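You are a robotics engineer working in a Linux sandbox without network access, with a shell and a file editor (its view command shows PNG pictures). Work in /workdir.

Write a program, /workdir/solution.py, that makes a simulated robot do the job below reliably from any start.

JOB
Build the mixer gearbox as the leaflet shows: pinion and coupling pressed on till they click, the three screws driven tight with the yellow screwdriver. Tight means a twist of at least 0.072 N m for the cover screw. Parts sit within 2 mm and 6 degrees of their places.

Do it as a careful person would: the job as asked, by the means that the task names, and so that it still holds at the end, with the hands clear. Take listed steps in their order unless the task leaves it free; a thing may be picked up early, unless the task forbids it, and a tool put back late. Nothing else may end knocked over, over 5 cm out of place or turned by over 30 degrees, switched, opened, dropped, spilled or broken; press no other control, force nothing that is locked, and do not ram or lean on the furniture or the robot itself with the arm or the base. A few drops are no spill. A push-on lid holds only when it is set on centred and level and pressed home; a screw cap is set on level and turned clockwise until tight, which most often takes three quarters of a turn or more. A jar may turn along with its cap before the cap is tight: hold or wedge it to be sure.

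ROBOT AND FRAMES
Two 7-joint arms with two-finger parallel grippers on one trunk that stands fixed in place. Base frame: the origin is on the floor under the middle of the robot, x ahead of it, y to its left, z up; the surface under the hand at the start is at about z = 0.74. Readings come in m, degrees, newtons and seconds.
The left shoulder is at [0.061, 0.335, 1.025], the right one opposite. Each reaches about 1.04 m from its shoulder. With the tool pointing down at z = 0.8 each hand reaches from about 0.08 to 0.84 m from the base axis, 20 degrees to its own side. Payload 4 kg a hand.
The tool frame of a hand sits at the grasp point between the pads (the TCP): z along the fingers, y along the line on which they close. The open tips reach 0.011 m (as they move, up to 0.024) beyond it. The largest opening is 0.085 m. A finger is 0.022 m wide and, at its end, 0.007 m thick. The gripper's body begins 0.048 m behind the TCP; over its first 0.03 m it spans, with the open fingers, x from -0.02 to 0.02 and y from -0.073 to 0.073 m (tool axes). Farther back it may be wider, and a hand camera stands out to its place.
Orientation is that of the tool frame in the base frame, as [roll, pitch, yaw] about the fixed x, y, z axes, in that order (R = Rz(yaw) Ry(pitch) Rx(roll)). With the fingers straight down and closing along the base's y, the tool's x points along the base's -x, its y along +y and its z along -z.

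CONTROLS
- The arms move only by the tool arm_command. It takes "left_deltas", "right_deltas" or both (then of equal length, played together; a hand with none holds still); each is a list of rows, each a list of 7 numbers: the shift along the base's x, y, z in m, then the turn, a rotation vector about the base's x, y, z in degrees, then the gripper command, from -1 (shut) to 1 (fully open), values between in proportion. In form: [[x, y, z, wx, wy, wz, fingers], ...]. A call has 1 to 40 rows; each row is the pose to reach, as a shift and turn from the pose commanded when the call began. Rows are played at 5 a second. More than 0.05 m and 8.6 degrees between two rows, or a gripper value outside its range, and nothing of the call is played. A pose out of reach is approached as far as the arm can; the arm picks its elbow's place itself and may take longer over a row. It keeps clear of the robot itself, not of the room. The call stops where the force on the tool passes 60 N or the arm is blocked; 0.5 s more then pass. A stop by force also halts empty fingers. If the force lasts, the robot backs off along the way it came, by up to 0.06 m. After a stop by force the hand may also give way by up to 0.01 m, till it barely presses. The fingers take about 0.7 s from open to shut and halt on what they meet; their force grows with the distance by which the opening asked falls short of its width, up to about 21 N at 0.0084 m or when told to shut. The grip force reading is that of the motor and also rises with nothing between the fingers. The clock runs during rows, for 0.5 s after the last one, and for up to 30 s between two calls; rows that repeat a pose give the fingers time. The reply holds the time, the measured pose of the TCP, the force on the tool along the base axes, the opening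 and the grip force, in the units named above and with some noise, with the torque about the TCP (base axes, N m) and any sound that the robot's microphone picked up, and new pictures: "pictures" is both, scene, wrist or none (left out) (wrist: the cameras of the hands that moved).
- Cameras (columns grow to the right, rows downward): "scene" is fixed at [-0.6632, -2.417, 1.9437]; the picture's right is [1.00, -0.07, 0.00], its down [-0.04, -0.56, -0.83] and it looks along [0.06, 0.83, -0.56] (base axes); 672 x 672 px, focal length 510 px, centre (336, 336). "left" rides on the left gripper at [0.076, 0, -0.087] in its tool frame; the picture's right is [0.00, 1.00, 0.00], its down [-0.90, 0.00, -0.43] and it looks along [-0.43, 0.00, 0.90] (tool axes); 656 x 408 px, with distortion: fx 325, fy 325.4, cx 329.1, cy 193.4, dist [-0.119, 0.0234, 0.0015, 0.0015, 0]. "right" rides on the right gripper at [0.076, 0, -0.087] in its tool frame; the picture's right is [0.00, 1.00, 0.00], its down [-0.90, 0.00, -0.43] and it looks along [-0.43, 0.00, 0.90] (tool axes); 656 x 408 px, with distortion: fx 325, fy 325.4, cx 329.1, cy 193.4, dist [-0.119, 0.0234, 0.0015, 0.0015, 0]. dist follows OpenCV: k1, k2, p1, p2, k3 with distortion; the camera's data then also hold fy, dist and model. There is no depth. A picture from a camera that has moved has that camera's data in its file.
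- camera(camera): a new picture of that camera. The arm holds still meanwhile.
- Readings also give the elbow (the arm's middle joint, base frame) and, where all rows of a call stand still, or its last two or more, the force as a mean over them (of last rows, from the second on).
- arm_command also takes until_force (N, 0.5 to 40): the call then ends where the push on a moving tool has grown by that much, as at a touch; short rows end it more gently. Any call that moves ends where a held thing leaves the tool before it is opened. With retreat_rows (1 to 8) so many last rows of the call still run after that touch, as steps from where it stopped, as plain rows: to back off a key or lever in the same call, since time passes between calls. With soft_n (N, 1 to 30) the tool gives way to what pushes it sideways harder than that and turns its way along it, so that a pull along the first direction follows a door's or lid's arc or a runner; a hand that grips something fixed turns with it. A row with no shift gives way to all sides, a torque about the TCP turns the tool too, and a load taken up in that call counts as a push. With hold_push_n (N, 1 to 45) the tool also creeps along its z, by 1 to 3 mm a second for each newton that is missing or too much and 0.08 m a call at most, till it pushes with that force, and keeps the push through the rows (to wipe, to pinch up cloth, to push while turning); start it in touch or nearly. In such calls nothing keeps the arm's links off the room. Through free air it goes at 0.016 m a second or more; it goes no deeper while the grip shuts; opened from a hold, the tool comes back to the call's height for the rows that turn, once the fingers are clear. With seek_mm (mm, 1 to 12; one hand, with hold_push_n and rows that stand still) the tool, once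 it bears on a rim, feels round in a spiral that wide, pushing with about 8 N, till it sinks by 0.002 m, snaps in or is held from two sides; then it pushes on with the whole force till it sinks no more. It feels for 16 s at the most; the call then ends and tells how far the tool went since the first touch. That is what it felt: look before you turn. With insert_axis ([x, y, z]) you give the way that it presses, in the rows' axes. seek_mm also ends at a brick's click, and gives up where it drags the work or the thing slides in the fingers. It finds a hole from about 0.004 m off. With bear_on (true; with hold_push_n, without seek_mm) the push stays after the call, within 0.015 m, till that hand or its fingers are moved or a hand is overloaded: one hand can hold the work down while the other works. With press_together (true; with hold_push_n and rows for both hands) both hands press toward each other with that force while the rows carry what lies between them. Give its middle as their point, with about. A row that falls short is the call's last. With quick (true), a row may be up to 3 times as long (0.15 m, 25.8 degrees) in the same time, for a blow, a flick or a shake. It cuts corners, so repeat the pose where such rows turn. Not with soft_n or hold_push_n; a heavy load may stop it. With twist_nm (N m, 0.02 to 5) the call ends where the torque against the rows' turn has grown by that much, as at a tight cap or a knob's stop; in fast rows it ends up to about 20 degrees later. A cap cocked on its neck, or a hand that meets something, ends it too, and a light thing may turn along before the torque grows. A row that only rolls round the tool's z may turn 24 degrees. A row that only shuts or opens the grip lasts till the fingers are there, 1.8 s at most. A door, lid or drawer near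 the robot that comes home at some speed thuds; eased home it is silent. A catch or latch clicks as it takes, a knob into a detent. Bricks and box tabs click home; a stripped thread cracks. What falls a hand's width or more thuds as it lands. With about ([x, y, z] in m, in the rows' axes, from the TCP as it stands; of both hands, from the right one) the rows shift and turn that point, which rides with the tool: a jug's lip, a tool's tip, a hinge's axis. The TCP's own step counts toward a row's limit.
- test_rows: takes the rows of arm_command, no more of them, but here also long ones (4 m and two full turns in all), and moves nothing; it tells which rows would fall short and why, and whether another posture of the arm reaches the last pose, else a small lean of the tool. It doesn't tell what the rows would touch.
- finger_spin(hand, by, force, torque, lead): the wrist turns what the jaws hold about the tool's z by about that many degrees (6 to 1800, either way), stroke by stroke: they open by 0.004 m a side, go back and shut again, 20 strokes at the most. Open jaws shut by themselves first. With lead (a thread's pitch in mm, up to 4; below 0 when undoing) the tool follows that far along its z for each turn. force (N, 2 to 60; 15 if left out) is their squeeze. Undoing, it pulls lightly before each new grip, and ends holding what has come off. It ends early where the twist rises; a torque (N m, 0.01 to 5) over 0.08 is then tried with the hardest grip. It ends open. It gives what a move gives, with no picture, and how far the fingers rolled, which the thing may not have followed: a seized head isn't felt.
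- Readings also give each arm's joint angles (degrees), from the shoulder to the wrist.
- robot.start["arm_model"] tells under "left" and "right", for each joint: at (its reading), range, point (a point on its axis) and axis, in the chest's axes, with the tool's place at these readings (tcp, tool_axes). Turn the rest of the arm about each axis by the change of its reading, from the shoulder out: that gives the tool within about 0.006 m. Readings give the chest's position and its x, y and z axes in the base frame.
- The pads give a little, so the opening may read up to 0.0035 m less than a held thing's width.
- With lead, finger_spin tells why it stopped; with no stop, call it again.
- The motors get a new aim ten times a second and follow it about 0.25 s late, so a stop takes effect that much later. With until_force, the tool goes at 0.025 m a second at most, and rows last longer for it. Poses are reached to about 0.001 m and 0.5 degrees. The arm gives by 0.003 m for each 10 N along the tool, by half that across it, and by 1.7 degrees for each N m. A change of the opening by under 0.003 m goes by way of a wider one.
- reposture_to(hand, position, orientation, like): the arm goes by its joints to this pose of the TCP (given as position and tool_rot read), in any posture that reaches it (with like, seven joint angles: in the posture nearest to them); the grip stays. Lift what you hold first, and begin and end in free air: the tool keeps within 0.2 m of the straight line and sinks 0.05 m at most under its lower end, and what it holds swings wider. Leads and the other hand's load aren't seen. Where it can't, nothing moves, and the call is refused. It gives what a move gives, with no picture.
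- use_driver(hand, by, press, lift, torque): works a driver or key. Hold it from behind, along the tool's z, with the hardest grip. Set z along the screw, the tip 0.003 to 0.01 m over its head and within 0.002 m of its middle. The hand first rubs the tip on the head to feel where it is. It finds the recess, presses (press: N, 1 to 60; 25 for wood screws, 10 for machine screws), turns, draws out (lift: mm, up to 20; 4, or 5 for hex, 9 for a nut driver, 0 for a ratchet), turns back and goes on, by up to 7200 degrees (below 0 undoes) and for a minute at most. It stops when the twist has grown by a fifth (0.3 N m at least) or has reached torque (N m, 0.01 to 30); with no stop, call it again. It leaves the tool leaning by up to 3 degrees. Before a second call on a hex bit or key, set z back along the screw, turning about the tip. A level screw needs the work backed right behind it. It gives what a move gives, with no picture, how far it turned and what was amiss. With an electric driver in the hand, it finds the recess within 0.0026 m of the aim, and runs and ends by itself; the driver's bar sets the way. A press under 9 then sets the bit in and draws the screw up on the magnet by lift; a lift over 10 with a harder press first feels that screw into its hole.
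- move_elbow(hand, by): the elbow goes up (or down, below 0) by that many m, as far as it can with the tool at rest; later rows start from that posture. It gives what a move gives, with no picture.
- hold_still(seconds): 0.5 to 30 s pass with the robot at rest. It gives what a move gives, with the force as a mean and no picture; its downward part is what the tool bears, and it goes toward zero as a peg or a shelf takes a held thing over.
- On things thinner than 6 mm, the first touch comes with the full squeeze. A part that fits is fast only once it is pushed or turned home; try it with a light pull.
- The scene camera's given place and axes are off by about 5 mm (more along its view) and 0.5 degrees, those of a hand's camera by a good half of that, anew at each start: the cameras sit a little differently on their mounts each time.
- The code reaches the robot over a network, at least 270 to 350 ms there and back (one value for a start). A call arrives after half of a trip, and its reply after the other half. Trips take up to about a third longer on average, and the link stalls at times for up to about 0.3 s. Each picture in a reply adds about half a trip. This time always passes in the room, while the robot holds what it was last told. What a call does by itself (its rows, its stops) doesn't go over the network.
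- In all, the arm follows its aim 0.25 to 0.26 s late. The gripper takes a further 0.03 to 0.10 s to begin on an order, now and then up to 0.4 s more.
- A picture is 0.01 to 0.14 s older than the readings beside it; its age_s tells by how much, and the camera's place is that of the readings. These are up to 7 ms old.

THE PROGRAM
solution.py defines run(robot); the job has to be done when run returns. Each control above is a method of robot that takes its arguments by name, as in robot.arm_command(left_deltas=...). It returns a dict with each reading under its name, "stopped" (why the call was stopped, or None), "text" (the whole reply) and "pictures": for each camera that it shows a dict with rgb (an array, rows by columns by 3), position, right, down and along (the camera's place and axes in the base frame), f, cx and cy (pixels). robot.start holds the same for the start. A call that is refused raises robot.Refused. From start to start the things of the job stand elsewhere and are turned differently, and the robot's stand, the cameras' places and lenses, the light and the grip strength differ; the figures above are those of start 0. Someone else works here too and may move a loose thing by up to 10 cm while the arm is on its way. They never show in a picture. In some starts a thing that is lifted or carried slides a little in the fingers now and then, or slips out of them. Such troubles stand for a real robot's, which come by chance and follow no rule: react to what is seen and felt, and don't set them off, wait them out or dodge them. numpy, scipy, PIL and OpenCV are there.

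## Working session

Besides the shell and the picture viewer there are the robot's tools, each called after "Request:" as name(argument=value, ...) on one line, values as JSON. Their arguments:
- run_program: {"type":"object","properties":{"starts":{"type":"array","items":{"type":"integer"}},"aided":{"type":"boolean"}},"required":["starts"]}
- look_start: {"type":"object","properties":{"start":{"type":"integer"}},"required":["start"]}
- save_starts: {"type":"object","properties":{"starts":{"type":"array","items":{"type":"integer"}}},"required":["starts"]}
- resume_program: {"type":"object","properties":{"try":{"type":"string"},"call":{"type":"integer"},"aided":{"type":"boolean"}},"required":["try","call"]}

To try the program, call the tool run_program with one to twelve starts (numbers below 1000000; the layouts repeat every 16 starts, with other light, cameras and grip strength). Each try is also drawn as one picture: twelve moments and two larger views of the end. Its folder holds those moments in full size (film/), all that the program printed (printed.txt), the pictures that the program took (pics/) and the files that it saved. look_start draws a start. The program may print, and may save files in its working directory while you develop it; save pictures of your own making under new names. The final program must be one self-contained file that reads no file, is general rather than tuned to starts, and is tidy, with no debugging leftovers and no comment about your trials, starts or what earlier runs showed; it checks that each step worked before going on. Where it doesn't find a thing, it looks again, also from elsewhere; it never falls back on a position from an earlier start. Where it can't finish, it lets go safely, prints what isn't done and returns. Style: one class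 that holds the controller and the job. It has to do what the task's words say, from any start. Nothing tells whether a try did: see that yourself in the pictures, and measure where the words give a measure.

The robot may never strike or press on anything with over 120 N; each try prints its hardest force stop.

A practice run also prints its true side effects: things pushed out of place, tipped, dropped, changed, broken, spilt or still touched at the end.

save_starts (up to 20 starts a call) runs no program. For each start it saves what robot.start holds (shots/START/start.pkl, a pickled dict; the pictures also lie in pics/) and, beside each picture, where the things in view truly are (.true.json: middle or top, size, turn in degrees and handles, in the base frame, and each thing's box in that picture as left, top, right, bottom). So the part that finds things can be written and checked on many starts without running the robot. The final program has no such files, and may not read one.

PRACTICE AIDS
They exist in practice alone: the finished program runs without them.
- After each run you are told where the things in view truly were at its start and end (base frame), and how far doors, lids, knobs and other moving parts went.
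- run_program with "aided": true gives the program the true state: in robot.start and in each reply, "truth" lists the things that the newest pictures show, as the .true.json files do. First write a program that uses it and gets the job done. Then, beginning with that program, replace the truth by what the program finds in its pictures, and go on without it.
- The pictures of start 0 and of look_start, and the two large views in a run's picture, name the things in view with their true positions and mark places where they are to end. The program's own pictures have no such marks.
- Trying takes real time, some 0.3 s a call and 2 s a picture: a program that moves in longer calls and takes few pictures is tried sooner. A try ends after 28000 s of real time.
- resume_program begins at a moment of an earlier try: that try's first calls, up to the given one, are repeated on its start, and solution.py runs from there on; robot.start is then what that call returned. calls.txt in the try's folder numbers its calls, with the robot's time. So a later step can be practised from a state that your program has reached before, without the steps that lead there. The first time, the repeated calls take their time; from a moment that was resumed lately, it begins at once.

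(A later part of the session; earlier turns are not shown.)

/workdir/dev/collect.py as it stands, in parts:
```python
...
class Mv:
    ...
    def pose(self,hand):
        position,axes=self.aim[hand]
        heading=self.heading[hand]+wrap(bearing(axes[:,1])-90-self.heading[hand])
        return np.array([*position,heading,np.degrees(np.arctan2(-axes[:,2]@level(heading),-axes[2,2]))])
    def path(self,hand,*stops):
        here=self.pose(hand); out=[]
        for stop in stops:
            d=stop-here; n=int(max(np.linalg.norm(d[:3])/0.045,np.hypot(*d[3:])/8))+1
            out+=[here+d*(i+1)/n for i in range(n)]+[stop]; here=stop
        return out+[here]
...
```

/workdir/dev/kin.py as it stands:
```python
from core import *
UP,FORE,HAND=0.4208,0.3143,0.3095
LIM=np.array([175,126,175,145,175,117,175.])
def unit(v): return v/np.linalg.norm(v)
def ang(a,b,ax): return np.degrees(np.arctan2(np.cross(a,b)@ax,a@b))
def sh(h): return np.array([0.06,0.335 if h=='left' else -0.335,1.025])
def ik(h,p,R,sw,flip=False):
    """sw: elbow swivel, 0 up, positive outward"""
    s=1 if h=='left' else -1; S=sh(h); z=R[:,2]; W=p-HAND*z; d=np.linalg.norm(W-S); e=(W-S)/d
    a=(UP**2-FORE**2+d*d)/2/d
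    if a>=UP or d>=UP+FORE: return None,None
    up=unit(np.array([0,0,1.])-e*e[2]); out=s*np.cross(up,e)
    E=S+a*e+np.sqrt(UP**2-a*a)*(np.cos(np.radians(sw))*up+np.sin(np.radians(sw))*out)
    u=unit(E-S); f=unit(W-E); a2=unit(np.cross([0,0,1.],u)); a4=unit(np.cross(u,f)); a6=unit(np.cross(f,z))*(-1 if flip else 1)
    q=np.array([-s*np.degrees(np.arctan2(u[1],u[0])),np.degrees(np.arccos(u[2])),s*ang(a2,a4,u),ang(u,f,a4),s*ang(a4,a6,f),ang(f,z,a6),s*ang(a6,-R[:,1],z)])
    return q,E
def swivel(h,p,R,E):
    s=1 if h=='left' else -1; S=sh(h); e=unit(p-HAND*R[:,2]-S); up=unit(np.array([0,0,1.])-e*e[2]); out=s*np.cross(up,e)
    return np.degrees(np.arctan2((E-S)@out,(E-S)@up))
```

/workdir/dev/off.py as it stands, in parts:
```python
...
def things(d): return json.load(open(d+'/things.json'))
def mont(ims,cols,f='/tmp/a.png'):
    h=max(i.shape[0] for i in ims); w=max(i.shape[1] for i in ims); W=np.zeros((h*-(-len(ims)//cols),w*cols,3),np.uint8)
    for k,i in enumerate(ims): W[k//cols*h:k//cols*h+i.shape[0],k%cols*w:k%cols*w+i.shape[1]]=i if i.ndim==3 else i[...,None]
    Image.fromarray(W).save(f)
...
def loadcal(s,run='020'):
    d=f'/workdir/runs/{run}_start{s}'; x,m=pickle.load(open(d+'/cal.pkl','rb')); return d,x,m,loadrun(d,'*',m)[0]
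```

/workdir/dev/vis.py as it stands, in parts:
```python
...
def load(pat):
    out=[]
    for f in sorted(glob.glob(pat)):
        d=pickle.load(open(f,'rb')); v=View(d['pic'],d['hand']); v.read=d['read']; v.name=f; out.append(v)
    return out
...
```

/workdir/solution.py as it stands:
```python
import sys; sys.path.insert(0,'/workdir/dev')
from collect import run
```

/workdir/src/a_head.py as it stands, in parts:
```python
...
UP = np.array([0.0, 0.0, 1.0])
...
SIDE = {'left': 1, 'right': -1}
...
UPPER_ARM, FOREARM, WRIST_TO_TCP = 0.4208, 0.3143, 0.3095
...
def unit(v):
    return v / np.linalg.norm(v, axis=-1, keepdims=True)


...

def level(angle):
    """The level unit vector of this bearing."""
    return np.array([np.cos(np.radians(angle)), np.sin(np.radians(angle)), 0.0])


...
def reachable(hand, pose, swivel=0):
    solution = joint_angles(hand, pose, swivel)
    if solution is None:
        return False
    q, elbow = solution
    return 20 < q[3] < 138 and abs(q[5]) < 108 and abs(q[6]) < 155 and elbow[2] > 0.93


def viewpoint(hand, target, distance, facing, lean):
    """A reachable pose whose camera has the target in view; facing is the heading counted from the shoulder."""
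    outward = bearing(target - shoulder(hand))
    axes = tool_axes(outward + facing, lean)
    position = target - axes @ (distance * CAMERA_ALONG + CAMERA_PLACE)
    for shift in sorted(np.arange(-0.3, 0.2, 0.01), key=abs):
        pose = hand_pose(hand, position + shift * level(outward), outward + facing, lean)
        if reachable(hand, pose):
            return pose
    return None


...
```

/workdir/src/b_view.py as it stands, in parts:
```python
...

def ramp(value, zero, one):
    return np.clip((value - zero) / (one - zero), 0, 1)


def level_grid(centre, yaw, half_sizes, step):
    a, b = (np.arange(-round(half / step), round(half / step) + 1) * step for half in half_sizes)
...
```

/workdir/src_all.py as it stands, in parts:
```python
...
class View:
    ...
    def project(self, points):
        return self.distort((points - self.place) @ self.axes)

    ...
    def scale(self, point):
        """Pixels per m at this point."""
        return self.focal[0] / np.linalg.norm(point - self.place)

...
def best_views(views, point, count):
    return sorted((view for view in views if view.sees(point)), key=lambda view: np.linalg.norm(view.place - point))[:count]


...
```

View /workdir/start0/pics/000_right.png

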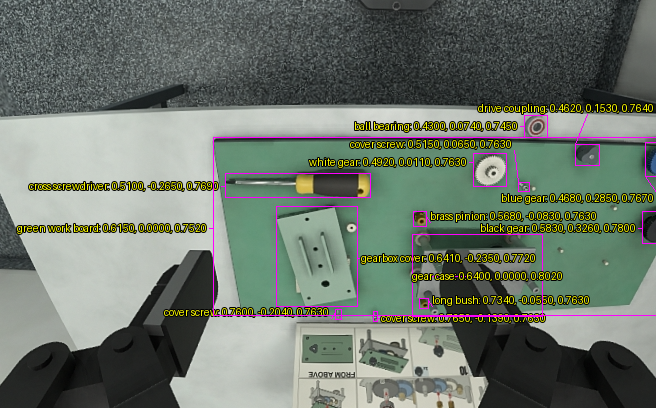

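```bash
cd /workdir; cat dev/exp3.py; sed -n 1,200p dev/core.py
```

```text
from exp2 import *
from vis import *
E13=pickle.load(open('/workdir/runs/004_start13/E.pkl','rb'))
def pick_driver(b,h,alpha=40,depth=0.05):
    psi=-270 if h=='right' else 90
    R=ori(psi,90-alpha-4)
    butt=np.array([0.46,-0.365+0.102,0.7715]); ax=np.array([0,-np.cos(np.radians(4)),-np.sin(np.radians(4))])
    G=butt+ax*depth; P=G-R[:,2]*0.003+[0,0,0.003]
    b.joints=True
    b.move(h,[0.5,-0.3,0.95],ori(-140),hold=0); b.move(h,P+[0,0,0.1],R,g=gcmd(0.055)); b.move(h,P+[0,0,0.03],R,pictures='wrist'); b.keep(h,'pre')
    b.c[h]=b.pose(h); b.move(h,P,R,step=0.005,until_force=6)
    b.rel(h,[0,0,0],g=-1,hold=2,tag='close')
    p1,R1=b.pose(h); ot=R1.T@(butt+0.204*ax-p1); ot[1]=0; print('tip guess',ot)
    b.rel(h,[0,0,0.25],n=8,hold=1,pictures='wrist'); b.keep(h,'lift')
    return ot,(p1,R1)
def view(b,h):
    return View(b.last['pictures'][h],h,E13[h])
def blob(v,X,win=22):
    u=np.round(v.proj(X)).astype(int); k=v.f[0]/((X-v.p)@v.R[:,2])*0.001
    g=np.log(v.rgb.astype(np.float32).mean(2)+12)
    w=int(round(2.2*k))*2+1; box=cv2.blur(g,(w,w)); d=int(round(6*k))
    sur=np.minimum.reduce([np.roll(box,d,1),np.roll(box,-d,1),np.roll(box,d+2,0),np.roll(box,-d-2,0)])
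    S=sur-box; x0,y0=max(u[0]-win,0),max(u[1]-win,0); S=S[y0:u[1]+win,x0:u[0]+win]
    i,j=np.unravel_index(S.argmax(),S.shape); i+=y0; j+=x0
    lo,hi=np.exp(box[i,j]),np.exp(sur[i,j]); G=np.exp(g[max(i-2*d,0):i+2*d+1,j-d:j+d+1]); wt=np.clip(((lo+hi)/2-G)/(0.5*(hi-lo))+0.5,0,1)
    n,lab=cv2.connectedComponents((wt>0.3).astype(np.uint8),connectivity=4); wt=wt*(cv2.dilate((lab==lab[i-max(i-2*d,0),d]).astype(np.uint8),np.ones((3,3),np.uint8)))
    Y,Xx=np.indices(G.shape); return np.array([(wt*Xx).sum()/wt.sum()+j-d,(wt*Y).sum()/wt.sum()+max(i-2*d,0)]),wt.sum()
def tri(rs):
    rs=[(c,d/np.linalg.norm(d)) for c,d in rs]
    A=sum(np.eye(3)-np.outer(d,d) for c,d in rs); bb=sum((np.eye(3)-np.outer(d,d))@c for c,d in rs); X=np.linalg.solve(A,bb)
    return X,[round(float(np.linalg.norm(np.cross(X-c,d)))*1000,2) for c,d in rs]
def prep(b):
    b.move('left',[0.4,0.4,1.05],ori(45))
    h='right'; b.h=h
    a=np.radians(-84); u=np.array([np.cos(a),np.sin(a),0]); c=np.array([0.619,-0.345,0.764])
    g=c-0.005*u
    off=pick(b,h,g,0.04,0.771,-84,zb=0.764)
    R=ori(-90); P=C+[0,0.005,0.863]-R@off
    b.move(h,[P[0],P[1],0.92],R); b.c[h]=b.pose(h); b.move(h,P,R,step=0.01)
    b.rel(h,[0,0,0],hold=14,hold_push_n=6,tag='push'); tr(b,'cover')
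    free(b,h,0.04,'cover')
    for p,xy in [([0.686,-0.035],[0,0.075]),([0.696,-0.178],[0.034,-0.0695]),([0.502,-0.393],[-0.034,-0.0695])]:
        off=pick(b,h,p,0.009,0.7665,-180)
        put(b,h,'screw',off,xy,0.852,-180,6); free(b,h,0.009,'screw')
def screwtruth(b,xy):
    for t in b.last.get('truth',[]):
        if 'cover screw' in t['name'] and np.hypot(*(np.array(t['centre'][:2])-C[:2]-xy))<0.01: return (t['yaw'],t['foot_top_z'],t['tilt'])

def handover2(b):
    R=ori(-270); s=0.085; t=np.radians(3.8); a0=np.array([0,-np.cos(t),-np.sin(t)])
    butt=np.array([0.46,-0.365+0.102,0.7727]); P=butt+a0*s; P[2]=0.7815
    h='right'
    b.move(h,[0.5,-0.3,0.95],ori(-140),hold=0); b.move(h,P+[0,0,0.1],R,g=gcmd(0.05)); b.move(h,P+[0,0,0.02],R); b.c[h]=b.pose(h); b.move(h,P,R,step=0.005)
    b.rel(h,[0,0,0],g=-1,hold=2,tag='close')
    p1,R1=b.pose(h); ob=R1.T@(butt-p1); ob[1]=0; oa=R1.T@a0
    b.rel(h,[0,0,0.2],n=8,hold=1)
    Rr=ori(-270,-43); b.move(h,[0.40,-0.08,1.0],Rr)
    p1,R1=b.pose(h); B_=p1+R1@ob; Rl=ori(90,43.2); ax=Rl[:,2]; print(R1@oa,ax)
    b.joints=True
    b.move('left',B_-0.06*ax+[0,0.05,0.05],Rl,g=gcmd(0.06)); b.move('left',B_-0.04*ax,Rl,pictures='wrist'); b.keep('left','butt'); b.c['left']=b.pose('left')
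    b.move('left',B_+0.035*ax,Rl,step=0.008); b.move('left',B_+0.06*ax,Rl,step=0.002,until_force=2.5,tag='in')
    b.rel('left',[0,0,0],g=-1,hold=2,tag='close')
    p2,R2=b.pose('left'); ot=R2.T@(B_+0.204*(R1@oa)-p2); print('tip',ot)
    b.rel(h,[0,0,0],g=gcmd(0.06),hold=2,tag='open')
    b.rel(h,-Rr[:,2]*0.08,n=4); b.move(h,[0.45,-0.35,1.05],ori(-270))
    return ot
def measure(b,ot,T=np.array([0.47,-0.1,0.80])):
    rs=[]; h='left'; ax=ot/np.linalg.norm(ot)
    b.move(h,[0.45,0.0,1.08],ori(135))
    for i,psi in enumerate((180,270)):
        R=ori(psi); b.move(h,T-R@ot,R,pictures='wrist'); b.keep(h,'own'); p,R1=b.pose(h)
        if i==0: b.look('right',T,0.25,ori(-270,-35),'tip',up=0)
        else: b.snap('right','tip')
        v=view(b,'right'); u,a=blob(v,p+R1@(ot-0.0075*ax)); print(u,a); rs.append((R1.T@(v.p-p),R1.T@v.ray(u)))
    X,e=tri(rs); ot2=X+0.0075*ax; print('TIP',ot,ot2,e)
    b.move('right',[0.45,-0.45,1.05],ori(-200))
    b.move(h,[0.47,-0.05,1.08],ori(180))
    return ot2
from kin import *
def rpy(R): return [float(x) for x in Rot.from_matrix(R).as_euler('xyz',degrees=True)]
def repost(b,h,p,R,sw,flip):
    q,E=ik(h,np.array(p),R,sw,flip); print('like',np.round(q))
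    b.last=b.r.reposture_to(hand=h,position=[float(x) for x in p],orientation=rpy(R),like=[float(x) for x in q]); b.c[h]=b.pose(h); b.show(h,'repost')
def pick_driver2(b,h,al,depth=0.044):
    R=ori(90,86.2-al); t=np.radians(3.8)
    butt=np.array([0.46,-0.365+0.102,0.7727]); ax=np.array([0,-np.cos(t),-np.sin(t)])
    G=butt+ax*depth; P=G-R[:,2]*0.002; P[2]=0.7785
    b.joints=True
    b.move(h,[0.5,-0.3,1.05],ori(-140),hold=0,g=gcmd(0.055))
    repost(b,h,P+[0.02,0,0.25],R,20,True)
    b.move(h,P+[0,0,0.03],R,pictures='wrist'); b.keep(h,'pre')
    b.c[h]=b.pose(h); b.move(h,P,R,step=0.005,until_force=6)
    b.rel(h,[0,0,0],g=-1,hold=2,tag='close',pictures='wrist'); b.keep(h,'closed')
    p1,R1=b.pose(h); ot=R1.T@(butt+0.204*ax-p1); ot[1]=0; print('tip guess',ot)
    v=view(b,h); a=R1.T@ax; u,ar=blob(v,p1+R1@(ot-0.0075*a)); X=v.onz(u,0.7597); ot=R1.T@(X-p1)+0.0075*a; print('tip seen',ot,u,ar)
    b.rel(h,[0,0,0.25],n=8,hold=1,pictures='wrist'); b.keep(h,'lift')
    return ot,a,(p1,R1)
import numpy as np, pickle, time
from scipy.spatial.transform import Rotation as Rot
DOWN=np.diag([-1.,1,-1])
def rot(ax,a):
    if isinstance(ax,str): ax=np.eye(3)['xyz'.index(ax)]
    ax=np.array(ax,float); return Rot.from_rotvec(ax/np.linalg.norm(ax)*a,degrees=True).as_matrix()
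def ori(psi,pitch=0): return rot('z',psi)@rot('y',pitch)@DOWN
class B:
    def __init__(s,robot):
        s.r=robot; s.last=robot.start; s.g={'left':1,'right':1}; s.n=0; s.joints=False; s.c={h:s.pose(h) for h in('left','right')}; s.t0=time.time()
    def pose(s,h):
        return np.array(s.last[h+'_position']),Rot.from_euler('xyz',s.last[h+'_tool_rot'],degrees=True).as_matrix()
    def show(s,h,tag=''):
        L=s.last
        std=('time','left_','right_','chest','left joints','right joints')
        extra=[l for l in L['text'].split('\n') if not l.startswith(std)]
        print(tag,'t',L['time'],'rt %.0f'%(time.time()-s.t0),h,L[h+'_position'],L[h+'_tool_rot'],'F',L.get(h+'_mean force',L[h+'_force']),'T',L[h+'_ft_torque'],'w',L[h+'_grip_width'],L[h+'_gripper_force'],'stop',(L['stopped'] or '')[:60],[e[:200] for e in extra if not e.startswith(('hardest','stops so','stopped in'))],*(('q',L[h+'_joint angles'],'el',L[h+'_elbow']) if s.joints else ()),flush=True)
    def cmd(s,h,rows,tag='',**k):
        s.last=s.r.arm_command(**{h+'_deltas':[[float(x) for x in r] for r in rows]},**k)
        r=np.array(rows[-1],float); p,R=s.c[h]
        s.c[h]=(p+r[:3],Rot.from_rotvec(r[3:6],degrees=True).as_matrix()@R)
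        if s.last['stopped'] or 'out of reach' in s.last['text'] or 'hold_push_n' in k or 'soft_n' in k or 'about' in k: s.c[h]=s.pose(h)
        s.show(h,tag); return s.last
    def fine(s,h,p,R,tol=0.0002,n=3,**k):
        for i in range(n):
            p0,R0=s.pose(h); d=np.array(p)-p0; w=Rot.from_matrix(R@R0.T).as_rotvec(degrees=True)
            if np.linalg.norm(d)<tol and np.linalg.norm(w)<0.25: break
            s.rel(h,d,w,hold=2,tag='fine',**k)
    def move(s,h,p,R,g=None,step=0.04,hold=2,tag='',**k):
        p0,R0=s.c[h]
        if g is not None: s.g[h]=g
        d=np.array(p)-p0; w=Rot.from_matrix(R@R0.T).as_rotvec(degrees=True)
        n=int(max(np.linalg.norm(d)/step,np.linalg.norm(w)/8))+1
        rows=[list(d*(i+1)/n)+list(w*(i+1)/n)+[s.g[h]] for i in range(n)]
        rows+=rows[-1:]*hold
        return s.cmd(h,rows,tag,**k)
    def rel(s,h,d,w=(0,0,0),n=1,g=None,hold=0,tag='',**k):
        if g is not None: s.g[h]=g
        d=np.array(d,float); w=np.array(w,float)
        rows=[list(d*(i+1)/n)+list(w*(i+1)/n)+[s.g[h]] for i in range(n)]
        rows+=rows[-1:]*hold
        return s.cmd(h,rows,tag,**k)
    def keep(s,h,name=None):
        s.n+=1
        pickle.dump({'pic':s.last['pictures'][h],'hand':h,'read':{k:v for k,v in s.last.items() if k not in('pictures','text')}},open(f'v_{s.n:03d}_{name or h}.pkl','wb'))
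    def snap(s,h,name=None):
        r=s.r.camera(camera=h); s.last={**s.last,**r}; s.keep(h,name)
    def look(s,h,target,dist,R,name=None,up=0.15):
        al=R@np.array([-0.43,0,0.9]); dn=R@np.array([-0.9,0,-0.43])
        cam=np.array(target)-dist*(al-up*dn)
        s.move(h,cam-R@np.array([0.076,0,-0.087]),R,pictures='wrist'); s.keep(h,name)
    def truth(s):
        for t in s.last.get('truth',[]): print('    ',t['name'],t['centre'],t['yaw'],t['tilt'],t['foot_top_z'])
def tip(w):
    L=0.05715; s=np.sin(np.radians(-5.9))+w/2/L
    return 0.011+L*(np.sqrt(1-s*s)-np.cos(np.radians(39.9)))
def gcmd(w): return float(np.clip(w/0.085*2-1,-1,1))
```

```bash
cd /workdir; cat dev/kin.py; python - <<'E'
import pickle
s=pickle.load(open('/workdir/shots/0/start.pkl','rb'))
for h in('left','right'):
    m=s['arm_model'][h]
    print(h,[j['range'] for j in m['joints']] if isinstance(m,dict) and 'joints' in m else m)
E
grep -n "stroke\|repost\|like\|elbow" runs/017_start13/printed.txt | cut -c1-420 | head -24; ls runs/017_start13 | head -30; ls runs/018_start13 | head
```

```text
from core import *
UP,FORE,HAND=0.4208,0.3143,0.3095
LIM=np.array([175,126,175,145,175,117,175.])
def unit(v): return v/np.linalg.norm(v)
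def ang(a,b,ax): return np.degrees(np.arctan2(np.cross(a,b)@ax,a@b))
def sh(h): return np.array([0.06,0.335 if h=='left' else -0.335,1.025])
def ik(h,p,R,sw,flip=False):
    """sw: elbow swivel, 0 up, positive outward"""
    s=1 if h=='left' else -1; S=sh(h); z=R[:,2]; W=p-HAND*z; d=np.linalg.norm(W-S); e=(W-S)/d
    a=(UP**2-FORE**2+d*d)/2/d
    if a>=UP or d>=UP+FORE: return None,None
    up=unit(np.array([0,0,1.])-e*e[2]); out=s*np.cross(up,e)
    E=S+a*e+np.sqrt(UP**2-a*a)*(np.cos(np.radians(sw))*up+np.sin(np.radians(sw))*out)
    u=unit(E-S); f=unit(W-E); a2=unit(np.cross([0,0,1.],u)); a4=unit(np.cross(u,f)); a6=unit(np.cross(f,z))*(-1 if flip else 1)
    q=np.array([-s*np.degrees(np.arctan2(u[1],u[0])),np.degrees(np.arccos(u[2])),s*ang(a2,a4,u),ang(u,f,a4),s*ang(a4,a6,f),ang(f,z,a6),s*ang(a6,-R[:,1],z)])
    return q,E
def swivel(h,p,R,E):
    s=1 if h=='left' else -1; S=sh(h); e=unit(p-HAND*R[:,2]-S); up=unit(np.array([0,0,1.])-e*e[2]); out=s*np.cross(up,e)
    return np.degrees(np.arctan2((E-S)@out,(E-S)@up))
left {'at': [6.24, 21.12, -32.17, 83.92, 11.3, 78.2, 141.03], 'range': [[-175.0, 175.0], [-126.0, 126.0], [-175.0, 175.0], [2.0, 145.0], [-175.0, 175.0], [-117.0, 117.0], [-175.0, 175.0]], 'point': [[0.06, 0.33, -0.1284], [0.0606, 0.3353, 0.0], [0.1366, 0.3334, 0.1963], [0.2082, 0.3202, 0.3937], [0.3631, 0.1868, 0.3523], [0.4436, 0.1215, 0.3307], [0.4435, 0.1213, 0.1632]], 'axis': [[0.0, 0.0, -1.0], [0.1087, 0.9941, 0.0], [0.3581, -0.0392, 0.9328], [0.5857, 0.7875, -0.1918], [0.7609, -0.6158, -0.2045], [0.6291, 0.7774, 0.0], [0.0, 0.0, -1.0]], 'slides': [False, False, False, False, False, False, False], 'tcp': [0.4435, 0.1213, 0.0212], 'tool_axes': [[-1.0, 0.0002, 0.0], [0.0002, 1.0, 0.0], [0.0, 0.0, -1.0]]}
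right {'at': [-37.03, 19.45, -74.87, 88.64, 18.81, 86.24, 141.76], 'range': [[-175.0, 175.0], [-126.0, 126.0], [-175.0, 175.0], [2.0, 145.0], [-175.0, 175.0], [-117.0, 117.0], [-175.0, 175.0]], 'point': [[0.06, -0.33, -0.1284], [0.0568, -0.3343, 0.0], [0.1088, -0.3816, 0.1984], [0.1611, -0.4189, 0.3988], [0.3209, -0.2854, 0.3874], [0.4038, -0.2198, 0.3806], [0.4039, -0.2196, 0.2131]], 'axis': [[0.0, 0.0, 1.0], [0.6022, 0.7983, 0.0], [-0.2658, 0.2005, -0.9429], [-0.5695, 0.7565, 0.3214], [-0.7839, -0.6175, 0.0645], [-0.6188, 0.7855, -0.0003], [-0.0011, -0.0005, 1.0]], 'slides': [False, False, False, False, False, False, False], 'tcp': [0.4041, -0.2195, 0.0711], 'tool_axes': [[-1.0, 0.0002, -0.0011], [0.0002, 1.0, 0.0005], [0.0011, 0.0005, -1.0]]}
25:like [  15.   37.  -32.   87. -127. -106.   35.]
26:repost t 41.4 rt 35 right [0.4801, -0.305, 1.0285] [-179.8, -53.9, -90.2] F [-0.4, -0.4, 0.0] T [0.02, -0.03, 0.0] w 0.0546 0.1 stop  [] q [14.6, 37.7, -31.0, 86.9, -126.7, -105.3, 35.2] el [0.31, -0.2702, 1.3606]
34:elbow t 58.9 rt 56 right [0.4741, -0.0511, 1.0779] [-179.9, 32.0, -179.7] F [-0.2, -0.1, -1.6] T [0.01, -0.03, -0.03] w 0.0336 22.2 stop  [] q [-5.1, 31.6, -83.0, 96.3, -115.8, -78.1, -88.0] el [0.2709, -0.3604, 1.3861]
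calls.txt
film
film.png
pics
printed.txt
solution.py
v_001_screw.pkl
v_002_screw.pkl
v_003_pre.pkl
v_004_closed.pkl
v_005_lift.pkl
v_006_own.pkl
v_007_tip.pkl
v_008_over.pkl
v_009_stroke.pkl
v_010_back.pkl
v_011_stroke.pkl
v_012_back.pkl
v_013_stroke.pkl
v_014_back.pkl
v_015_stroke.pkl
v_016_back.pkl
v_017_stroke.pkl
v_018_back.pkl
v_019_stroke.pkl
v_020_back.pkl
v_021_stroke.pkl
v_022_back.pkl
calls.txt
film
film.png
pics
printed.txt
solution.py
v_001_grip.pkl
v_002_grip.pkl
v_003_grip.pkl
v_004_grip.pkl
```

```bash
cd /workdir; sed -n '/^def run/,$p' runs/017_start13/solution.py | head -70; sed -n 26,60p runs/017_start13/printed.txt | cut -c1-330
```

```text
def run(robot):
    b=B(robot); al=32
    b.move('left',[0.4,0.4,1.05],ori(45))
    h='right'; b.h=h
    for p,xy in [([0.686,-0.035],[0,0.075])]:
        off=pick(b,h,p,0.009,0.7665,-180)
        put(b,h,'screw',off,xy,0.8465,-180,3); free(b,h,0.009,'screw')
    ot,ax,rest=pick_driver2(b,h,al)
    T=np.array([0.48,-0.05,0.81])
    R=ori(0,-al); b.move(h,T-R@ot+[0,0,0.1],R); 
    b.last=robot.move_elbow(hand=h,by=-0.05); b.show(h,'elbow')
    b.move(h,T-R@ot,R,pictures='wrist'); b.keep(h,'own'); p,R1=b.pose(h)
    v=view(b,h); mid=p+R1@(ot-0.0075*ax); u,a=blob(v,mid); rs=[(v.p,v.ray(u))]; print('own',u,a)
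    b.move('left',[0.45,0.25,1.05],ori(150),hold=0); b.move('left',[0.5,0.18,1.0],ori(250),hold=0)
    b.look('left',T,0.26,ori(270,-25),'tip',up=0.0); v=view(b,'left'); u,a=blob(v,mid); rs.append((v.p,v.ray(u))); print('left',u,a)
    b.move('left',[0.45,0.35,1.05],ori(150))
    X,e=tri(rs); ot2=R1.T@(X-p)+0.0075*ax; print('TIP',ot,ot2,e); ot=ot2
    b.rel(h,[0,0,0.09],n=3)
    def tipat(tag):
        p,R1=b.pose(h); L=b.last; s=''
        if L.get('pictures') and h in L['pictures']:
            v=view(b,h); u,a=blob(v,p+R1@(ot-0.0075*ax),12); s='blob %s %.0f'%(np.round(u,1),a)
        print('  >',tag,'t',L['time'],'tip',np.round((p+R1@ot-T)*1000,1),'psi %.1f'%np.degrees(np.arctan2(R1[1,1],R1[0,1])-np.pi/2),'F',L[h+'_force'],'Tz',L[h+'_ft_torque'],(L['stopped'] or '')[-50:],screwtruth(b,xy),[l for l in L['text'].split('\n') if 'heard' in l or 'reach' in l],'sw %.0f'%swivel(h,p,R1,np.array(L[h+'_elbow'])),s,flush=True)
    def goto(dz,psi,n=None,**k):
        R=ori(psi,-al); b.move(h,T+[0,0,dz]-R@ot,R,**k)
    xy=np.array([0,0.075]); T=C+[0,0.075,0.860]; p0=30
    goto(0.03,p0+50); 
    goto(0.01,p0+50); b.c[h]=b.pose(h); goto(0.003,p0+50,pictures='wrist'); b.keep(h,'over'); tipat('over')
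    b.show=lambda *a,**k:None
    for i in range(14):
        b.rel(h,[0,0,0],hold=4,hold_push_n=6,insert_axis=[0,0,-1]); tipat('press')
        p,R1=b.pose(h); about=list(R1@ot)
        if (p+R1@ot-T)[2]<-0.009: break
        b.rel(h,[0,0,0],[0,0,-100],n=12,hold_push_n=6,insert_axis=[0,0,-1],about=about,twist_nm=0.09,pictures='wrist')
        b.keep(h,'stroke'); tipat('turn%d'%i)
        p,R1=b.pose(h); zt=(p+R1@ot-T)[2]
        if zt<-0.012: break
        b.rel(h,[0,0,0.008],hold=1); goto(max(zt+0.007,0.0),p0+50,pictures='wrist'); b.keep(h,'back'); tipat('back')
    b.rel(h,[0,0,0.03])
    print('\n'*60)
repost t 41.4 rt 35 right [0.4801, -0.305, 1.0285] [-179.8, -53.9, -90.2] F [-0.4, -0.4, 0.0] T [0.02, -0.03, 0.0] w 0.0546 0.1 stop  [] q [14.6, 37.7, -31.0, 86.9, -126.7, -105.3, 35.2] el [0.31, -0.2702, 1.3606]
 t 43.9 rt 38 right [0.4579, -0.307, 0.8067] [-179.8, -54.5, -90.0] F [0.27, -0.02, -0.67] T [-0.04, 0.01, 0.01] w 0.0546 0.1 stop  [] q [19.1, 58.3, -24.8, 98.3, -121.7, -85.6, 11.2] el [0.3983, -0.2198, 1.2468]
 t 46.7 rt 39 right [0.4606, -0.3038, 0.7799] [179.2, -54.0, -89.4] F [0.1, 0.2, -0.49] T [-0.01, -0.02, 0.02] w 0.0546 0.0 stop  [] q [18.8, 61.8, -25.1, 96.7, -120.4, -84.8, 10.1] el [0.4116, -0.2169, 1.2245]
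close t 48.4 rt 43 right [0.4607, -0.3035, 0.7802] [179.3, -54.0, -89.4] F [-0.32, 0.43, 0.48] T [-0.01, 0.0, 0.01] w 0.0336 21.7 stop  [] q [18.8, 61.8, -25.1, 96.7, -120.4, -84.8, 10.1] el [0.411, -0.2168, 1.2252]
tip guess [0.07882427 0.         0.14427209]
tip seen [0.08013848 0.00211845 0.14606026] [335.24457163  45.56339541] 91.15973
 t 51.3 rt 49 right [0.4618, -0.3045, 1.0308] [179.7, -54.2, -90.0] F [-0.6, -0.3, -0.8] T [0.04, 0.0, -0.01] w 0.0336 22.3 stop  [] q [15.5, 36.0, -30.5, 89.6, -128.5, -105.0, 33.9] el [0.2972, -0.2675, 1.3664]
 t 55.8 rt 53 right [0.4742, -0.051, 1.078] [-180.0, 32.0, -179.8] F [0.05, -0.11, -0.93] T [0.01, 0.02, -0.02] w 0.0336 21.9 stop  [] q [29.9, 11.7, -22.1, 97.2, -144.5, -55.4, -66.9] el [0.1355, -0.2935, 1.4327]
elbow t 58.9 rt 56 right [0.4741, -0.0511, 1.0779] [-179.9, 32.0, -179.7] F [-0.2, -0.1, -1.6] T [0.01, -0.03, -0.03] w 0.0336 22.2 stop  [] q [-5.1, 31.6, -83.0, 96.3, -115.8, -78.1, -88.0] el [0.2709, -0.3604, 1.3861]
 t 60.8 rt 58 right [0.4745, -0.0507, 0.9775] [-179.9, 32.0, -179.7] F [0.27, -0.02, -1.25] T [0.01, 0.03, -0.05] w 0.0336 21.7 stop  [] q [-0.3, 37.8, -75.1, 108.2, -105.5, -70.1, -102.4] el [0.3113, -0.3422, 1.3607]
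own [335.10430649  45.71879874] 86.83384
 t 64.6 rt 61 left [0.4504, 0.2499, 1.0492] [180.0, 0.2, -30.1] F [0.1, 0.2, 0.8] T [-0.01, 0.01, 0.0] w 0.085 0.0 stop  [] q [5.6, 13.3, -7.4, 90.8, 1.8, 76.2, 16.8] el [0.157, 0.3265, 1.4363]
 t 68.1 rt 65 left [0.5004, 0.1797, 1.0001] [180.0, 0.3, 70.4] F [0.8, 0.3, 1.1] T [0.01, 0.0, -0.01] w 0.085 0.1 stop  [] q [24.5, 23.4, 9.0, 85.6, -4.1, 71.3, -85.3] el [0.216, 0.2656, 1.4124]
 t 70.2 rt 67 left [0.481, 0.047, 0.9317] [-179.9, 25.0, 90.1] F [0.55, -0.81, -0.69] T [-0.02, 0.04, 0.02] w 0.085 0.1 stop  [] q [21.0, 27.5, 1.8, 98.7, -32.6, 49.9, -89.1] el [0.2412, 0.2651, 1.3977]
left [337.75939709 204.23673865] 78.12218
 t 74.9 rt 71 left [0.4512, 0.3499, 1.0516] [179.8, 0.4, -29.9] F [-0.04, 0.14, 0.2] T [-0.02, -0.01, -0.02] w 0.085 0.1 stop  [] q [-10.2, 12.5, -9.0, 91.4, 2.1, 76.6, 30.9] el [0.15, 0.3494, 1.4355]
TIP [0.08013848 0.00211845 0.14606026] [0.07958105 0.00080231 0.14465847] [0.28, 0.28]
 t 76.4 rt 72 right [0.4724, -0.0532, 1.0678] [-179.9, 31.9, -179.8] F [0.6, -0.2, -1.2] T [0.03, 0.04, 0.0] w 0.033 21.6 stop  [] q [-5.4, 31.9, -82.8, 98.1, -115.2, -77.1, -89.4] el [0.2759, -0.3619, 1.3841]
 t 79.9 rt 74 right [0.5917, -0.0332, 1.0549] [179.7, 32.0, -100.3] F [0.24, -0.01, -0.6] T [-0.04, -0.03, 0.01] w 0.033 21.6 stop  [] q [-16.2, 66.7, -105.8, 70.6, -118.3, -81.1, 17.5] el [0.423, -0.4484, 1.1935]
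 t 81.3 rt 76 right [0.5906, -0.0327, 1.0351] [179.7, 32.0, -99.8] F [0.02, 0.02, -0.94] T [0.01, 0.05, 0.03] w 0.033 21.9 stop  [] q [-16.8, 68.3, -104.9, 73.0, -117.5, -79.2, 17.5] el [0.4272, -0.4557, 1.1861]
 t 82.8 rt 77 right [0.5888, -0.0342, 1.0279] [-179.7, 32.1, -100.0] F [0.1, 0.01, -1.28] T [0.01, -0.06, 0.0] w 0.033 21.8 stop  [] q [-17.5, 69.2, -105.5, 75.2, -115.8, -78.5, 15.7] el [0.4293, -0.4615, 1.1782]
  > over t 82.8 tip [0.4 0.1 3.1] psi 79.8 F [0.3, -0.9, -1.1] Tz [0.01, -0.06, 0.0]  (63.0, [0.842, 0.86], 0) [] sw 93 blob [334.5  45.4] 90
  > press t 84.8 tip [ 0.9 -0.3 -2.8] psi 79.8 F [0.2, -1.0, 6.3] Tz [-0.05, 0.02, 0.01]  (63.0, [0.842, 0.86], 0) [] sw 92 
  > turn0 t 88.4 tip [ 1.4 -0.  -4. ] psi -20.1 F [-1.7, -2.2, 4.9] Tz [-0.13, 0.2, -0.02]  (-13.0, [0.842, 0.86], 0) [] sw 46 blob [332.6  42.2] 102
  > back t 93.7 tip [-1.2 -0.  -0.8] psi 80.0 F [0.2, 0.6, -1.3] Tz [0.01, -0.02, 0.0]  (-14.0, [0.842, 0.86], 0) [] sw 87 blob [332.4  42.4] 96
  > press t 95.8 tip [-0.6  0.3 -1.5] psi 79.9 F [-0.1, -0.4, 5.6] Tz [-0.05, 0.03, 0.0]  (-14.0, [0.842, 0.86], 0) [] sw 87 
  > turn1 t 99.3 tip [ 0.2  1.2 -3.8] psi -20.0 F [-0.6, 0.1, 6.0] Tz [-0.03, -0.05, 0.04]  (-104.0, [0.841, 0.859], 0) [] sw 41 blob [331.3  43.8] 95
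  > back t 104.7 tip [ 0.4  0.5 -0.7] psi 80.0 F [0.0, -0.3, -0.6] Tz [0.01, -0.02, 0.0]  (-103.0, [0.841, 0.859], 0) [] sw 84 blob [331.5  43.5] 107
  > press t 106.8 tip [-1.1  1.7 -2.7] psi 80.0 F [-1.5, 0.4, 5.3] Tz [0.06, 0.18, 0.01]  (-103.0, [0.841, 0.859], 0) [] sw 84 
  > turn2 t 110.3 tip [ 0.9  0.9 -4. ] psi -20.2 F [0.5, 0.0, 4.4] Tz [-0.03, 0.07, 0.0]  (166.0, [0.841, 0.859], 0) [] sw 38 blob [331.2  42.6] 97
  > back t 115.7 tip [-0.4  2.  -0.6] psi 80.3 F [0.4, -0.8, -0.9] Tz [-0.02, 0.0, -0.02]  (166.0, [0.841, 0.859], 0) [] sw 81 blob [331.5  42.8] 88
  > press t 117.8 tip [-1.3  2.  -2.9] psi 80.3 F [-0.7, -0.3, 5.7] Tz [-0.01, 0.1, -0.01]  (166.0, [0.841, 0.859], 0) [] sw 81 
  > turn3 t 121.3 tip [-0.8  3.  -4.3] psi -19.7 F [0.9, -1.0, 4.7] Tz [-0.02, -0.03, 0.03]  (75.0, [0.841, 0.859], 0) [] sw 34 blob [329.5  45.8] 88
  > back t 126.6 tip [ 0.5  1.7 -0.9] psi 80.0 F [-0.2, -0.3, -0.1] Tz [0.02, -0.01, 0.05]  (75.0, [0.841, 0.859], 0) [] sw 77 blob [329.2  46.2] 83
  > press t 128.7 tip [ 0.4  1.2 -1.3] psi 80.0 F [-0.3, -0.6, 5.3] Tz [-0.01, 0.04, -0.01]  (75.0, [0.841, 0.859], 0) [] sw 78 
```

```bash
cd /workdir; python - <<'E'
import sys; sys.path.insert(0,'dev')
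from off import *
d='/workdir/runs/017_start13'
ims=[]
for n in ('003_pre','004_closed','008_over','009_stroke'):
    k=pickle.load(open(f'{d}/v_{n}.pkl','rb')); ims.append(k['pic']['rgb'])
mont(ims,2)
E
```

```text
(no output)
```

View /tmp/a.png

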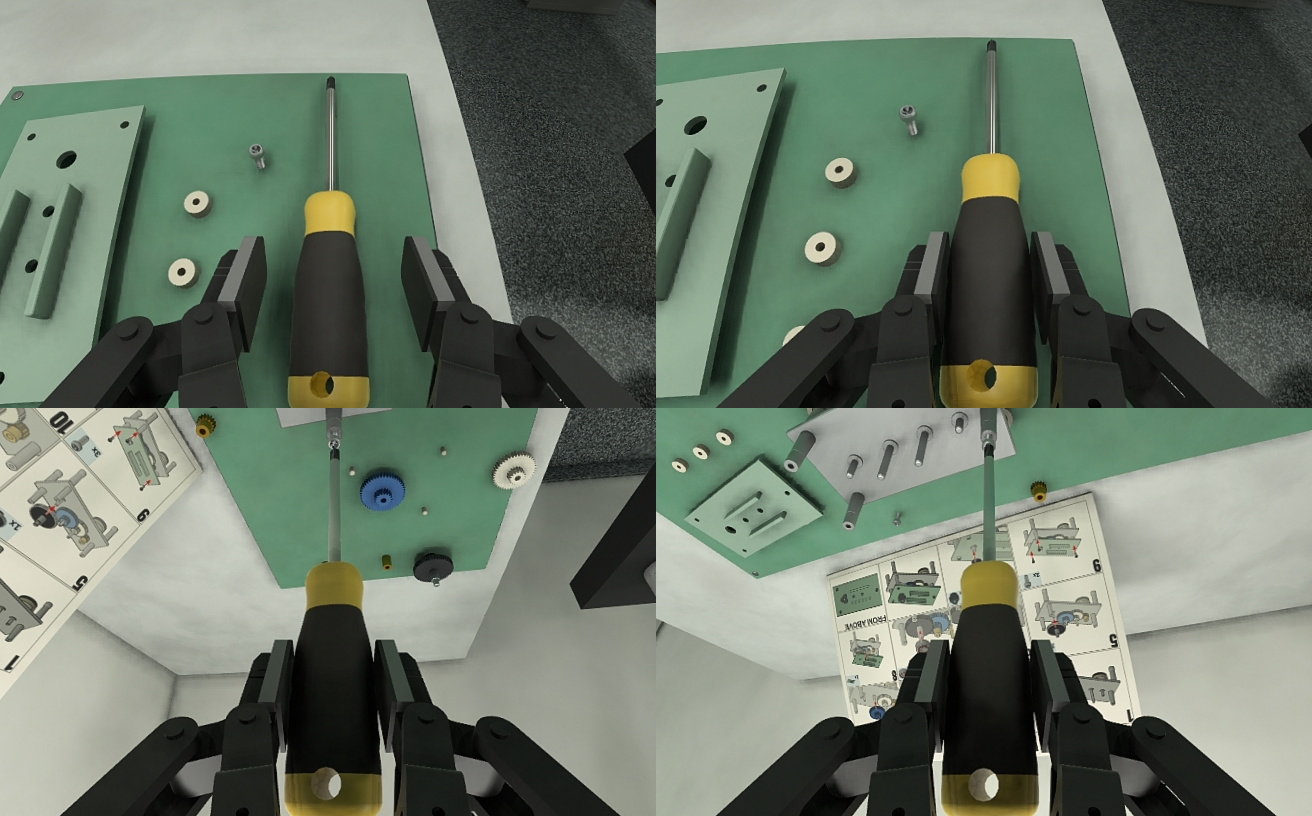

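```bash
cd /workdir; python - <<'E'
import re
s=open('src/a_head.py').read()
a=s.index('def level(angle)'); b=s.index('def viewpoint(')
new='''def dot(a, b):
    return (a * b).sum(-1)


def ramp(value, zero, one):
    return np.clip((value - zero) / (one - zero), 0, 1)


def level(angle):
    """The level unit vector of this bearing."""
    angle = np.radians(angle)
    return np.stack([np.cos(angle), np.sin(angle), 0 * angle], -1)


def bearing(v):
    return np.degrees(np.arctan2(v[..., 1], v[..., 0]))


def wrap(angle):
    return (angle + 180) % 360 - 180


def tool_axes(heading, lean):
    out, swing = level(heading), level(lean)
    c, s = swing[..., :1], swing[..., 1:2]
    return np.stack([s * UP - c * out, level(heading + 90), -c * UP - s * out], -1)


def shoulder(hand):
    return np.array([0.06, 0.335 * SIDE[hand], 1.025])


def hand_pose(hand, position, heading, lean, flipped=False):
    """A pose whose heading is counted so that the wrist never has to pass the end of its range."""
    end = bearing(position - shoulder(hand)) - 180 * flipped
    heading = end + (heading - end) % 360
    return np.stack(np.broadcast_arrays(*np.moveaxis(position, -1, 0), heading, lean), -1)


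def raised(pose, by):
    return pose + np.multiply.outer(by, [0, 0, 1, 0, 0])


def elbow_frame(hand, wrist):
    line = unit(wrist - shoulder(hand))
    up = unit(UP - line * line[..., 2:])
    return line, up, SIDE[hand] * np.cross(up, line)


def joint_angles(hand, pose, swivel, flipped=False):
    """Joint angles and elbow for poses, with the elbow swung outward by swivel and the wrist flipped or not."""
    def angle(a, b, about):
        return np.degrees(np.arctan2(dot(np.cross(a, b), about), dot(a, b)))

    axes, side = tool_axes(pose[..., 3], pose[..., 4]), SIDE[hand]
    wrist = pose[..., :3] - WRIST_TO_TCP * axes[..., 2]
    span = np.linalg.norm(wrist - shoulder(hand), axis=-1, keepdims=True)
    along = np.minimum((UPPER_ARM ** 2 - FOREARM ** 2 + span ** 2) / (2 * span), UPPER_ARM - 1e-6)
    line, up, out = elbow_frame(hand, wrist)
    c, s, _ = level(swivel)
    elbow = shoulder(hand) + along * line + np.sqrt(UPPER_ARM ** 2 - along ** 2) * (c * up + s * out)
    upper, fore = unit(elbow - shoulder(hand)), unit(wrist - elbow)
    axis4, axis6 = unit(np.cross(upper, fore)), unit(np.cross(fore, axes[..., 2])) * (-1 if flipped else 1)
    return np.stack([-side * bearing(upper), np.degrees(np.arccos(upper[..., 2])),
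                     side * angle(np.cross(UP, upper), axis4, upper), angle(upper, fore, axis4),
                     side * angle(axis4, axis6, fore), angle(fore, axes[..., 2], axis6),
                     side * angle(axis6, -axes[..., 1], axes[..., 2])], -1), elbow


def ease(hand, pose, swivel=10, flipped=False):
    """By how many degrees the joints stay within their working ranges; below 0 the pose is out of reach."""
    q, elbow = joint_angles(hand, pose, swivel, flipped)
    return np.min([q[..., 3] - 20, 2 * (138 - q[..., 3]), 150 - abs(q[..., 4]), 2 * (110 - abs(q[..., 5])),
                   abs(q[..., 5]) - 10, 150 - abs(q[..., 6]), (elbow[..., 2] - 0.95) * 300], axis=0)


'''
s=s[:a]+new+s[b:]
s=s.replace("        if reachable(hand, pose):","        if ease(hand, pose) > 0:")
open('src/a_head.py','w').write(s)
s=open('src/b_view.py').read()
s=s.replace('''def ramp(value, zero, one):
    return np.clip((value - zero) / (one - zero), 0, 1)


''','')
open('src/b_view.py','w').write(s)
E
python - <<'E'
import sys; sys.path.insert(0,'/workdir/dev')
from off import *
# joint readings of run 020 vs. model
n=0;bad=0
for s in (0,2,6,8,10):
    d,x,m,vs=loadcal(s)
    for v in vs:
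        h=v.hand; r=v.read; q=np.array(r[h+'_joint angles']); R=Rotation.from_euler('xyz',r[h+'_tool_rot'],degrees=True).as_matrix(); p=np.array(r[h+'_position'])
        hd=bearing(R[:,1])-90; ln=np.degrees(np.arctan2(-R[:,2]@level(hd),-R[2,2])); pose=hand_pose(h,p,hd,ln)
        line,up,out=elbow_frame(h,p-WRIST_TO_TCP*R[:,2]); e=np.array(r[h+'_elbow'])-shoulder(h); sw=np.degrees(np.arctan2(e@out,e@up))
        qq=joint_angles(h,pose,sw)[0]
        if np.abs(qq-q).max()>8 or abs(sw)>50 or q[1]<10: print(s,v.name[:14],h[0],'sw %.0f'%sw,'face %.0f'%(pose[3]-bearing(p-shoulder(h))),'lean %.0f'%ln,q.round().astype(int),'ease %.0f'%ease(h,pose), 'q2at10 %.0f'%joint_angles(h,pose,10)[0][1])
E
```

```text
0 001_survey l sw 0 face 185 lean 25 [  4   3  -3 132   8  20 -14] ease 11 q2at10 8
0 004_survey r sw -1 face 174 lean 25 [ 15   2   9 133   7  20 -13] ease 11 q2at10 8
0 011_calib l sw -5 face 180 lean 55 [ 38  31  11 127  10 -33 -11] ease -17 q2at10 33
0 027_calib r sw 9 face 180 lean 55 [ 18  32 -15 126  -8 -33  14] ease -17 q2at10 33
2 001_survey l sw -0 face 191 lean 25 [ 17  10   2 124  16  23 -28] ease 18 q2at10 13
2 004_survey r sw 0 face 182 lean 25 [ -5   9   0 125  -5  22   8] ease 13 q2at10 12
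2 011_calib l sw -7 face 180 lean 55 [ 40  36  13 114  14 -26 -17] ease -14 q2at10 37
2 023_calib r sw 10 face 180 lean 55 [ 12  34 -16 122 -12 -30  17] ease -16 q2at10 34
6 011_calib l sw 7 face 180 lean 55 [ 27  39 -10 108 -10 -21  14] ease -11 q2at10 39
6 012_calib l sw -56 face 290 lean 5 [ 47  64  62  26 -50 102 -98] ease 2 q2at10 62
6 023_calib r sw 7 face 180 lean 55 [ 11  32 -11 125  -7 -32  10] ease -16 q2at10 33
8 001_survey l sw -2 face 198 lean 15 [ 14  -7  -9 136   8  37 -28] ease 4 q2at10 10
8 002_survey r sw -69 face 140 lean 25 [-50 -48 -61 136 -48  52  14] ease 2 q2at10 8
8 004_survey r sw -24 face 183 lean 5 [-113  -16  -92  125  -23   52   35] ease 23 q2at10 8
8 006_survey r sw -20 face 182 lean 25 [-126  -14 -107  128  -43   30   49] ease 13 q2at10 9
8 007_survey l sw 4 face 193 lean 25 [ -4   8 -24 127  27  25 -42] ease 18 q2at10 10
8 008_survey r sw -38 face 154 lean 25 [ -92  -31 -100  119  -42   36   14] ease 26 q2at10 15
8 011_calib l sw -11 face 180 lean 55 [ 60  29  26 138  17 -42 -20] ease -19 q2at10 29
8 012_calib l sw -50 face 289 lean 5 [ 71  52  65  66 -40  86 -83] ease 31 q2at10 42
8 017_near_black l sw -4 face 130 lean 0 [ 69   8  32 126  -5  48  58] ease 27 q2at10 11
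8 021_calib r sw -73 face 70 lean 5 [-110  -59  -91   78  -55   94  -67] ease 28 q2at10 34
8 022_calib r sw -32 face 180 lean 25 [-102  -28 -113  113  -53   41   52] ease 17 q2at10 18
8 023_calib r sw -37 face 180 lean 55 [-109  -41 -119  136 -140   53  130] ease -18 q2at10 29
8 024_calib r sw -37 face 289 lean 5 [-124  -41 -128   78  -36   80  141] ease 44 q2at10 34
8 025_near_cross r sw -69 face 130 lean 0 [-120  -51  -75  122  -50   81   18] ease 29 q2at10 12
8 026_near_cross r sw -68 face 130 lean 0 [-126  -58  -86  129  -62   73   26] ease 15 q2at10 22
8 027_near_gearb r sw -59 face 180 lean 0 [-129  -51  -99   93  -51   81   47] ease 48 q2at10 29
8 028_near_ball_ r sw -45 face 230 lean -0 [-120  -40 -107  103  -41   69   94] ease 45 q2at10 23
8 029_near_cover r sw -68 face 130 lean 0 [-89 -52 -78 118 -51  82  15] ease 38 q2at10 14
8 030_near_cover r sw -68 face 130 lean 0 [-94 -60 -88 125 -63  74  23] ease 23 q2at10 25
8 031_near_cover r sw -63 face 180 lean -0 [-129  -59 -104   70  -56   89   38] ease 51 q2at10 41
8 032_near_long_ r sw -58 face 230 lean -0 [-134  -59 -114   57  -52   89   79] ease 38 q2at10 48
8 033_near_cover r sw -80 face 130 lean 0 [-83 -61 -74 112 -58  92  17] ease 42 q2at10 19
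8 034_near_cover r sw -79 face 130 lean 0 [-85 -69 -83 118 -68  86  22] ease 26 q2at10 28
8 035_near_short r sw -68 face 180 lean 0 [-97 -56 -89  97 -56  87  54] ease 47 q2at10 27
10 001_survey l sw 1 face 177 lean 5 [-19   2 -14 126   0  47   4] ease 23 q2at10 8
10 002_survey r sw 3 face 128 lean 25 [  62   10  -12  124   38   45 -100] ease 28 q2at10 12
10 003_survey l sw -17 face 220 lean 25 [-27 -12 -76 136  14  31 -62] ease 2 q2at10 8
10 004_survey r sw 5 face 161 lean 15 [ 52  -9  24 137  17  39 -40] ease 4 q2at10 10
10 005_survey l sw -20 face 205 lean 25 [-105  -18 -126  120  -10   26  -17] ease 25 q2at10 14
10 006_survey r sw -4 face 168 lean 25 [ 45   7  31 128   8  22 -21] ease 18 q2at10 10
10 007_survey l sw -10 face 177 lean 25 [-147   -8 -132  128  -28   24   36] ease 12 q2at10 9
10 009_calib l sw -21 face 71 lean 5 [-135  -36 -150   78  -22   74  131] ease 44 q2at10 34
10 010_calib l sw -25 face 180 lean 25 [-108  -24 -123  114  -47   35   47] ease 16 q2at10 18
10 011_calib l sw -28 face 180 lean 55 [-115  -36 -129  137 -146   48  139] ease -18 q2at10 29
10 012_calib l sw -5 face 289 lean 7 [-143  -33 -175   80 -175  -69   69] ease 27 q2at10 35
10 013_near_brass l sw -4 face 269 lean 7 [-144  -33 -176   80 -174  -67   88] ease 46 q2at10 35
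10 014_near_cover l sw -4 face 238 lean 7 [-141  -27 -176   93 -175  -58  119] ease 49 q2at10 28
10 015_near_cover l sw -4 face 236 lean 6 [-140  -26 -176   96 -175  -56  122] ease 47 q2at10 26
10 016_near_long_ l sw -4 face 217 lean 7 [-143  -26 -176   97 -174  -54  140] ease 44 q2at10 26
10 017_near_ball_ l sw -4 face 212 lean 7 [-145  -24 -176   99 -175  -52  146] ease 42 q2at10 25
10 018_near_white l sw -4 face 220 lean 6 [-147  -19 -175  109 -176  -49  138] ease 40 q2at10 20
10 019_near_blue_ l sw -4 face 207 lean 6 [-150  -16 -176  114 -175  -46  151] ease 37 q2at10 17
10 020_near_blue_ l sw -4 face 202 lean 6 [-152  -15 -176  116 -175  -44  156] ease 35 q2at10 17
10 021_near_black l sw -4 face 195 lean 6 [-155  -14 -175  118 -176  -43  163] ease 34 q2at10 16
10 022_near_black l sw -4 face 193 lean 6 [-157  -16 -173  118 -176  -42  166] ease 32 q2at10 17
10 025_calib r sw 14 face 180 lean 55 [ 21  30 -26 137 -13 -42  20] ease -19 q2at10 29
10 026_calib r sw 51 face 289 lean 5 [ 15  54 -62  62  41  86  85] ease 43 q2at10 42
```

```bash
cd /workdir; python - <<'E'
import sys; sys.path.insert(0,'/workdir/dev')
from off import *
ims=[]
for s,xy in ((6,(-193,-44)),(8,(-188,-10)),(9,(-193,-179)),(12,(-204,-5)),(5,(98,30))):
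    d,x,m,vs=loadcal(s); T=things(d); P=np.array([x[0]+xy[0]/1000,x[1]+xy[1]/1000,.75])
    t=min(T,key=lambda t:np.linalg.norm(np.array(t['centre'])-P)); P=np.array(t['centre']); print(s,t['name'],P,t['tilt'])
    sv=best_views([v for v in vs if 'survey' in v.name],P,4); nv=best_views([v for v in vs if 'near' in v.name],P,2)
    row=[]
    for v in (sv+[None]*4)[:4]+(nv+[None]*2)[:2]:
        if v is None: row.append(np.zeros((200,200,3),np.uint8)); continue
        c=v.project(P); k=200/(.06*v.scale(P))
        im=cv2.warpAffine(v.rgb,np.array([[k,0,100-k*c[0]],[0,k,100-k*c[1]]]),(200,200),flags=cv2.INTER_CUBIC); cv2.putText(im,'%s %.2f'%(v.name[:8],v.scale(P)/1000),(2,12),0,.42,(255,255,0),1); row.append(im)
    ims+=row
mont(ims,6)
E
```

```text
6 cover screw [ 0.496 -0.145  0.749] 0
8 cover screw [ 0.302 -0.061  0.763] 0
9 cover screw [ 0.347 -0.179  0.749] 0
12 cover screw [ 0.436 -0.056  0.749] 0
5 short bush [0.688 0.03  0.759] 0
```

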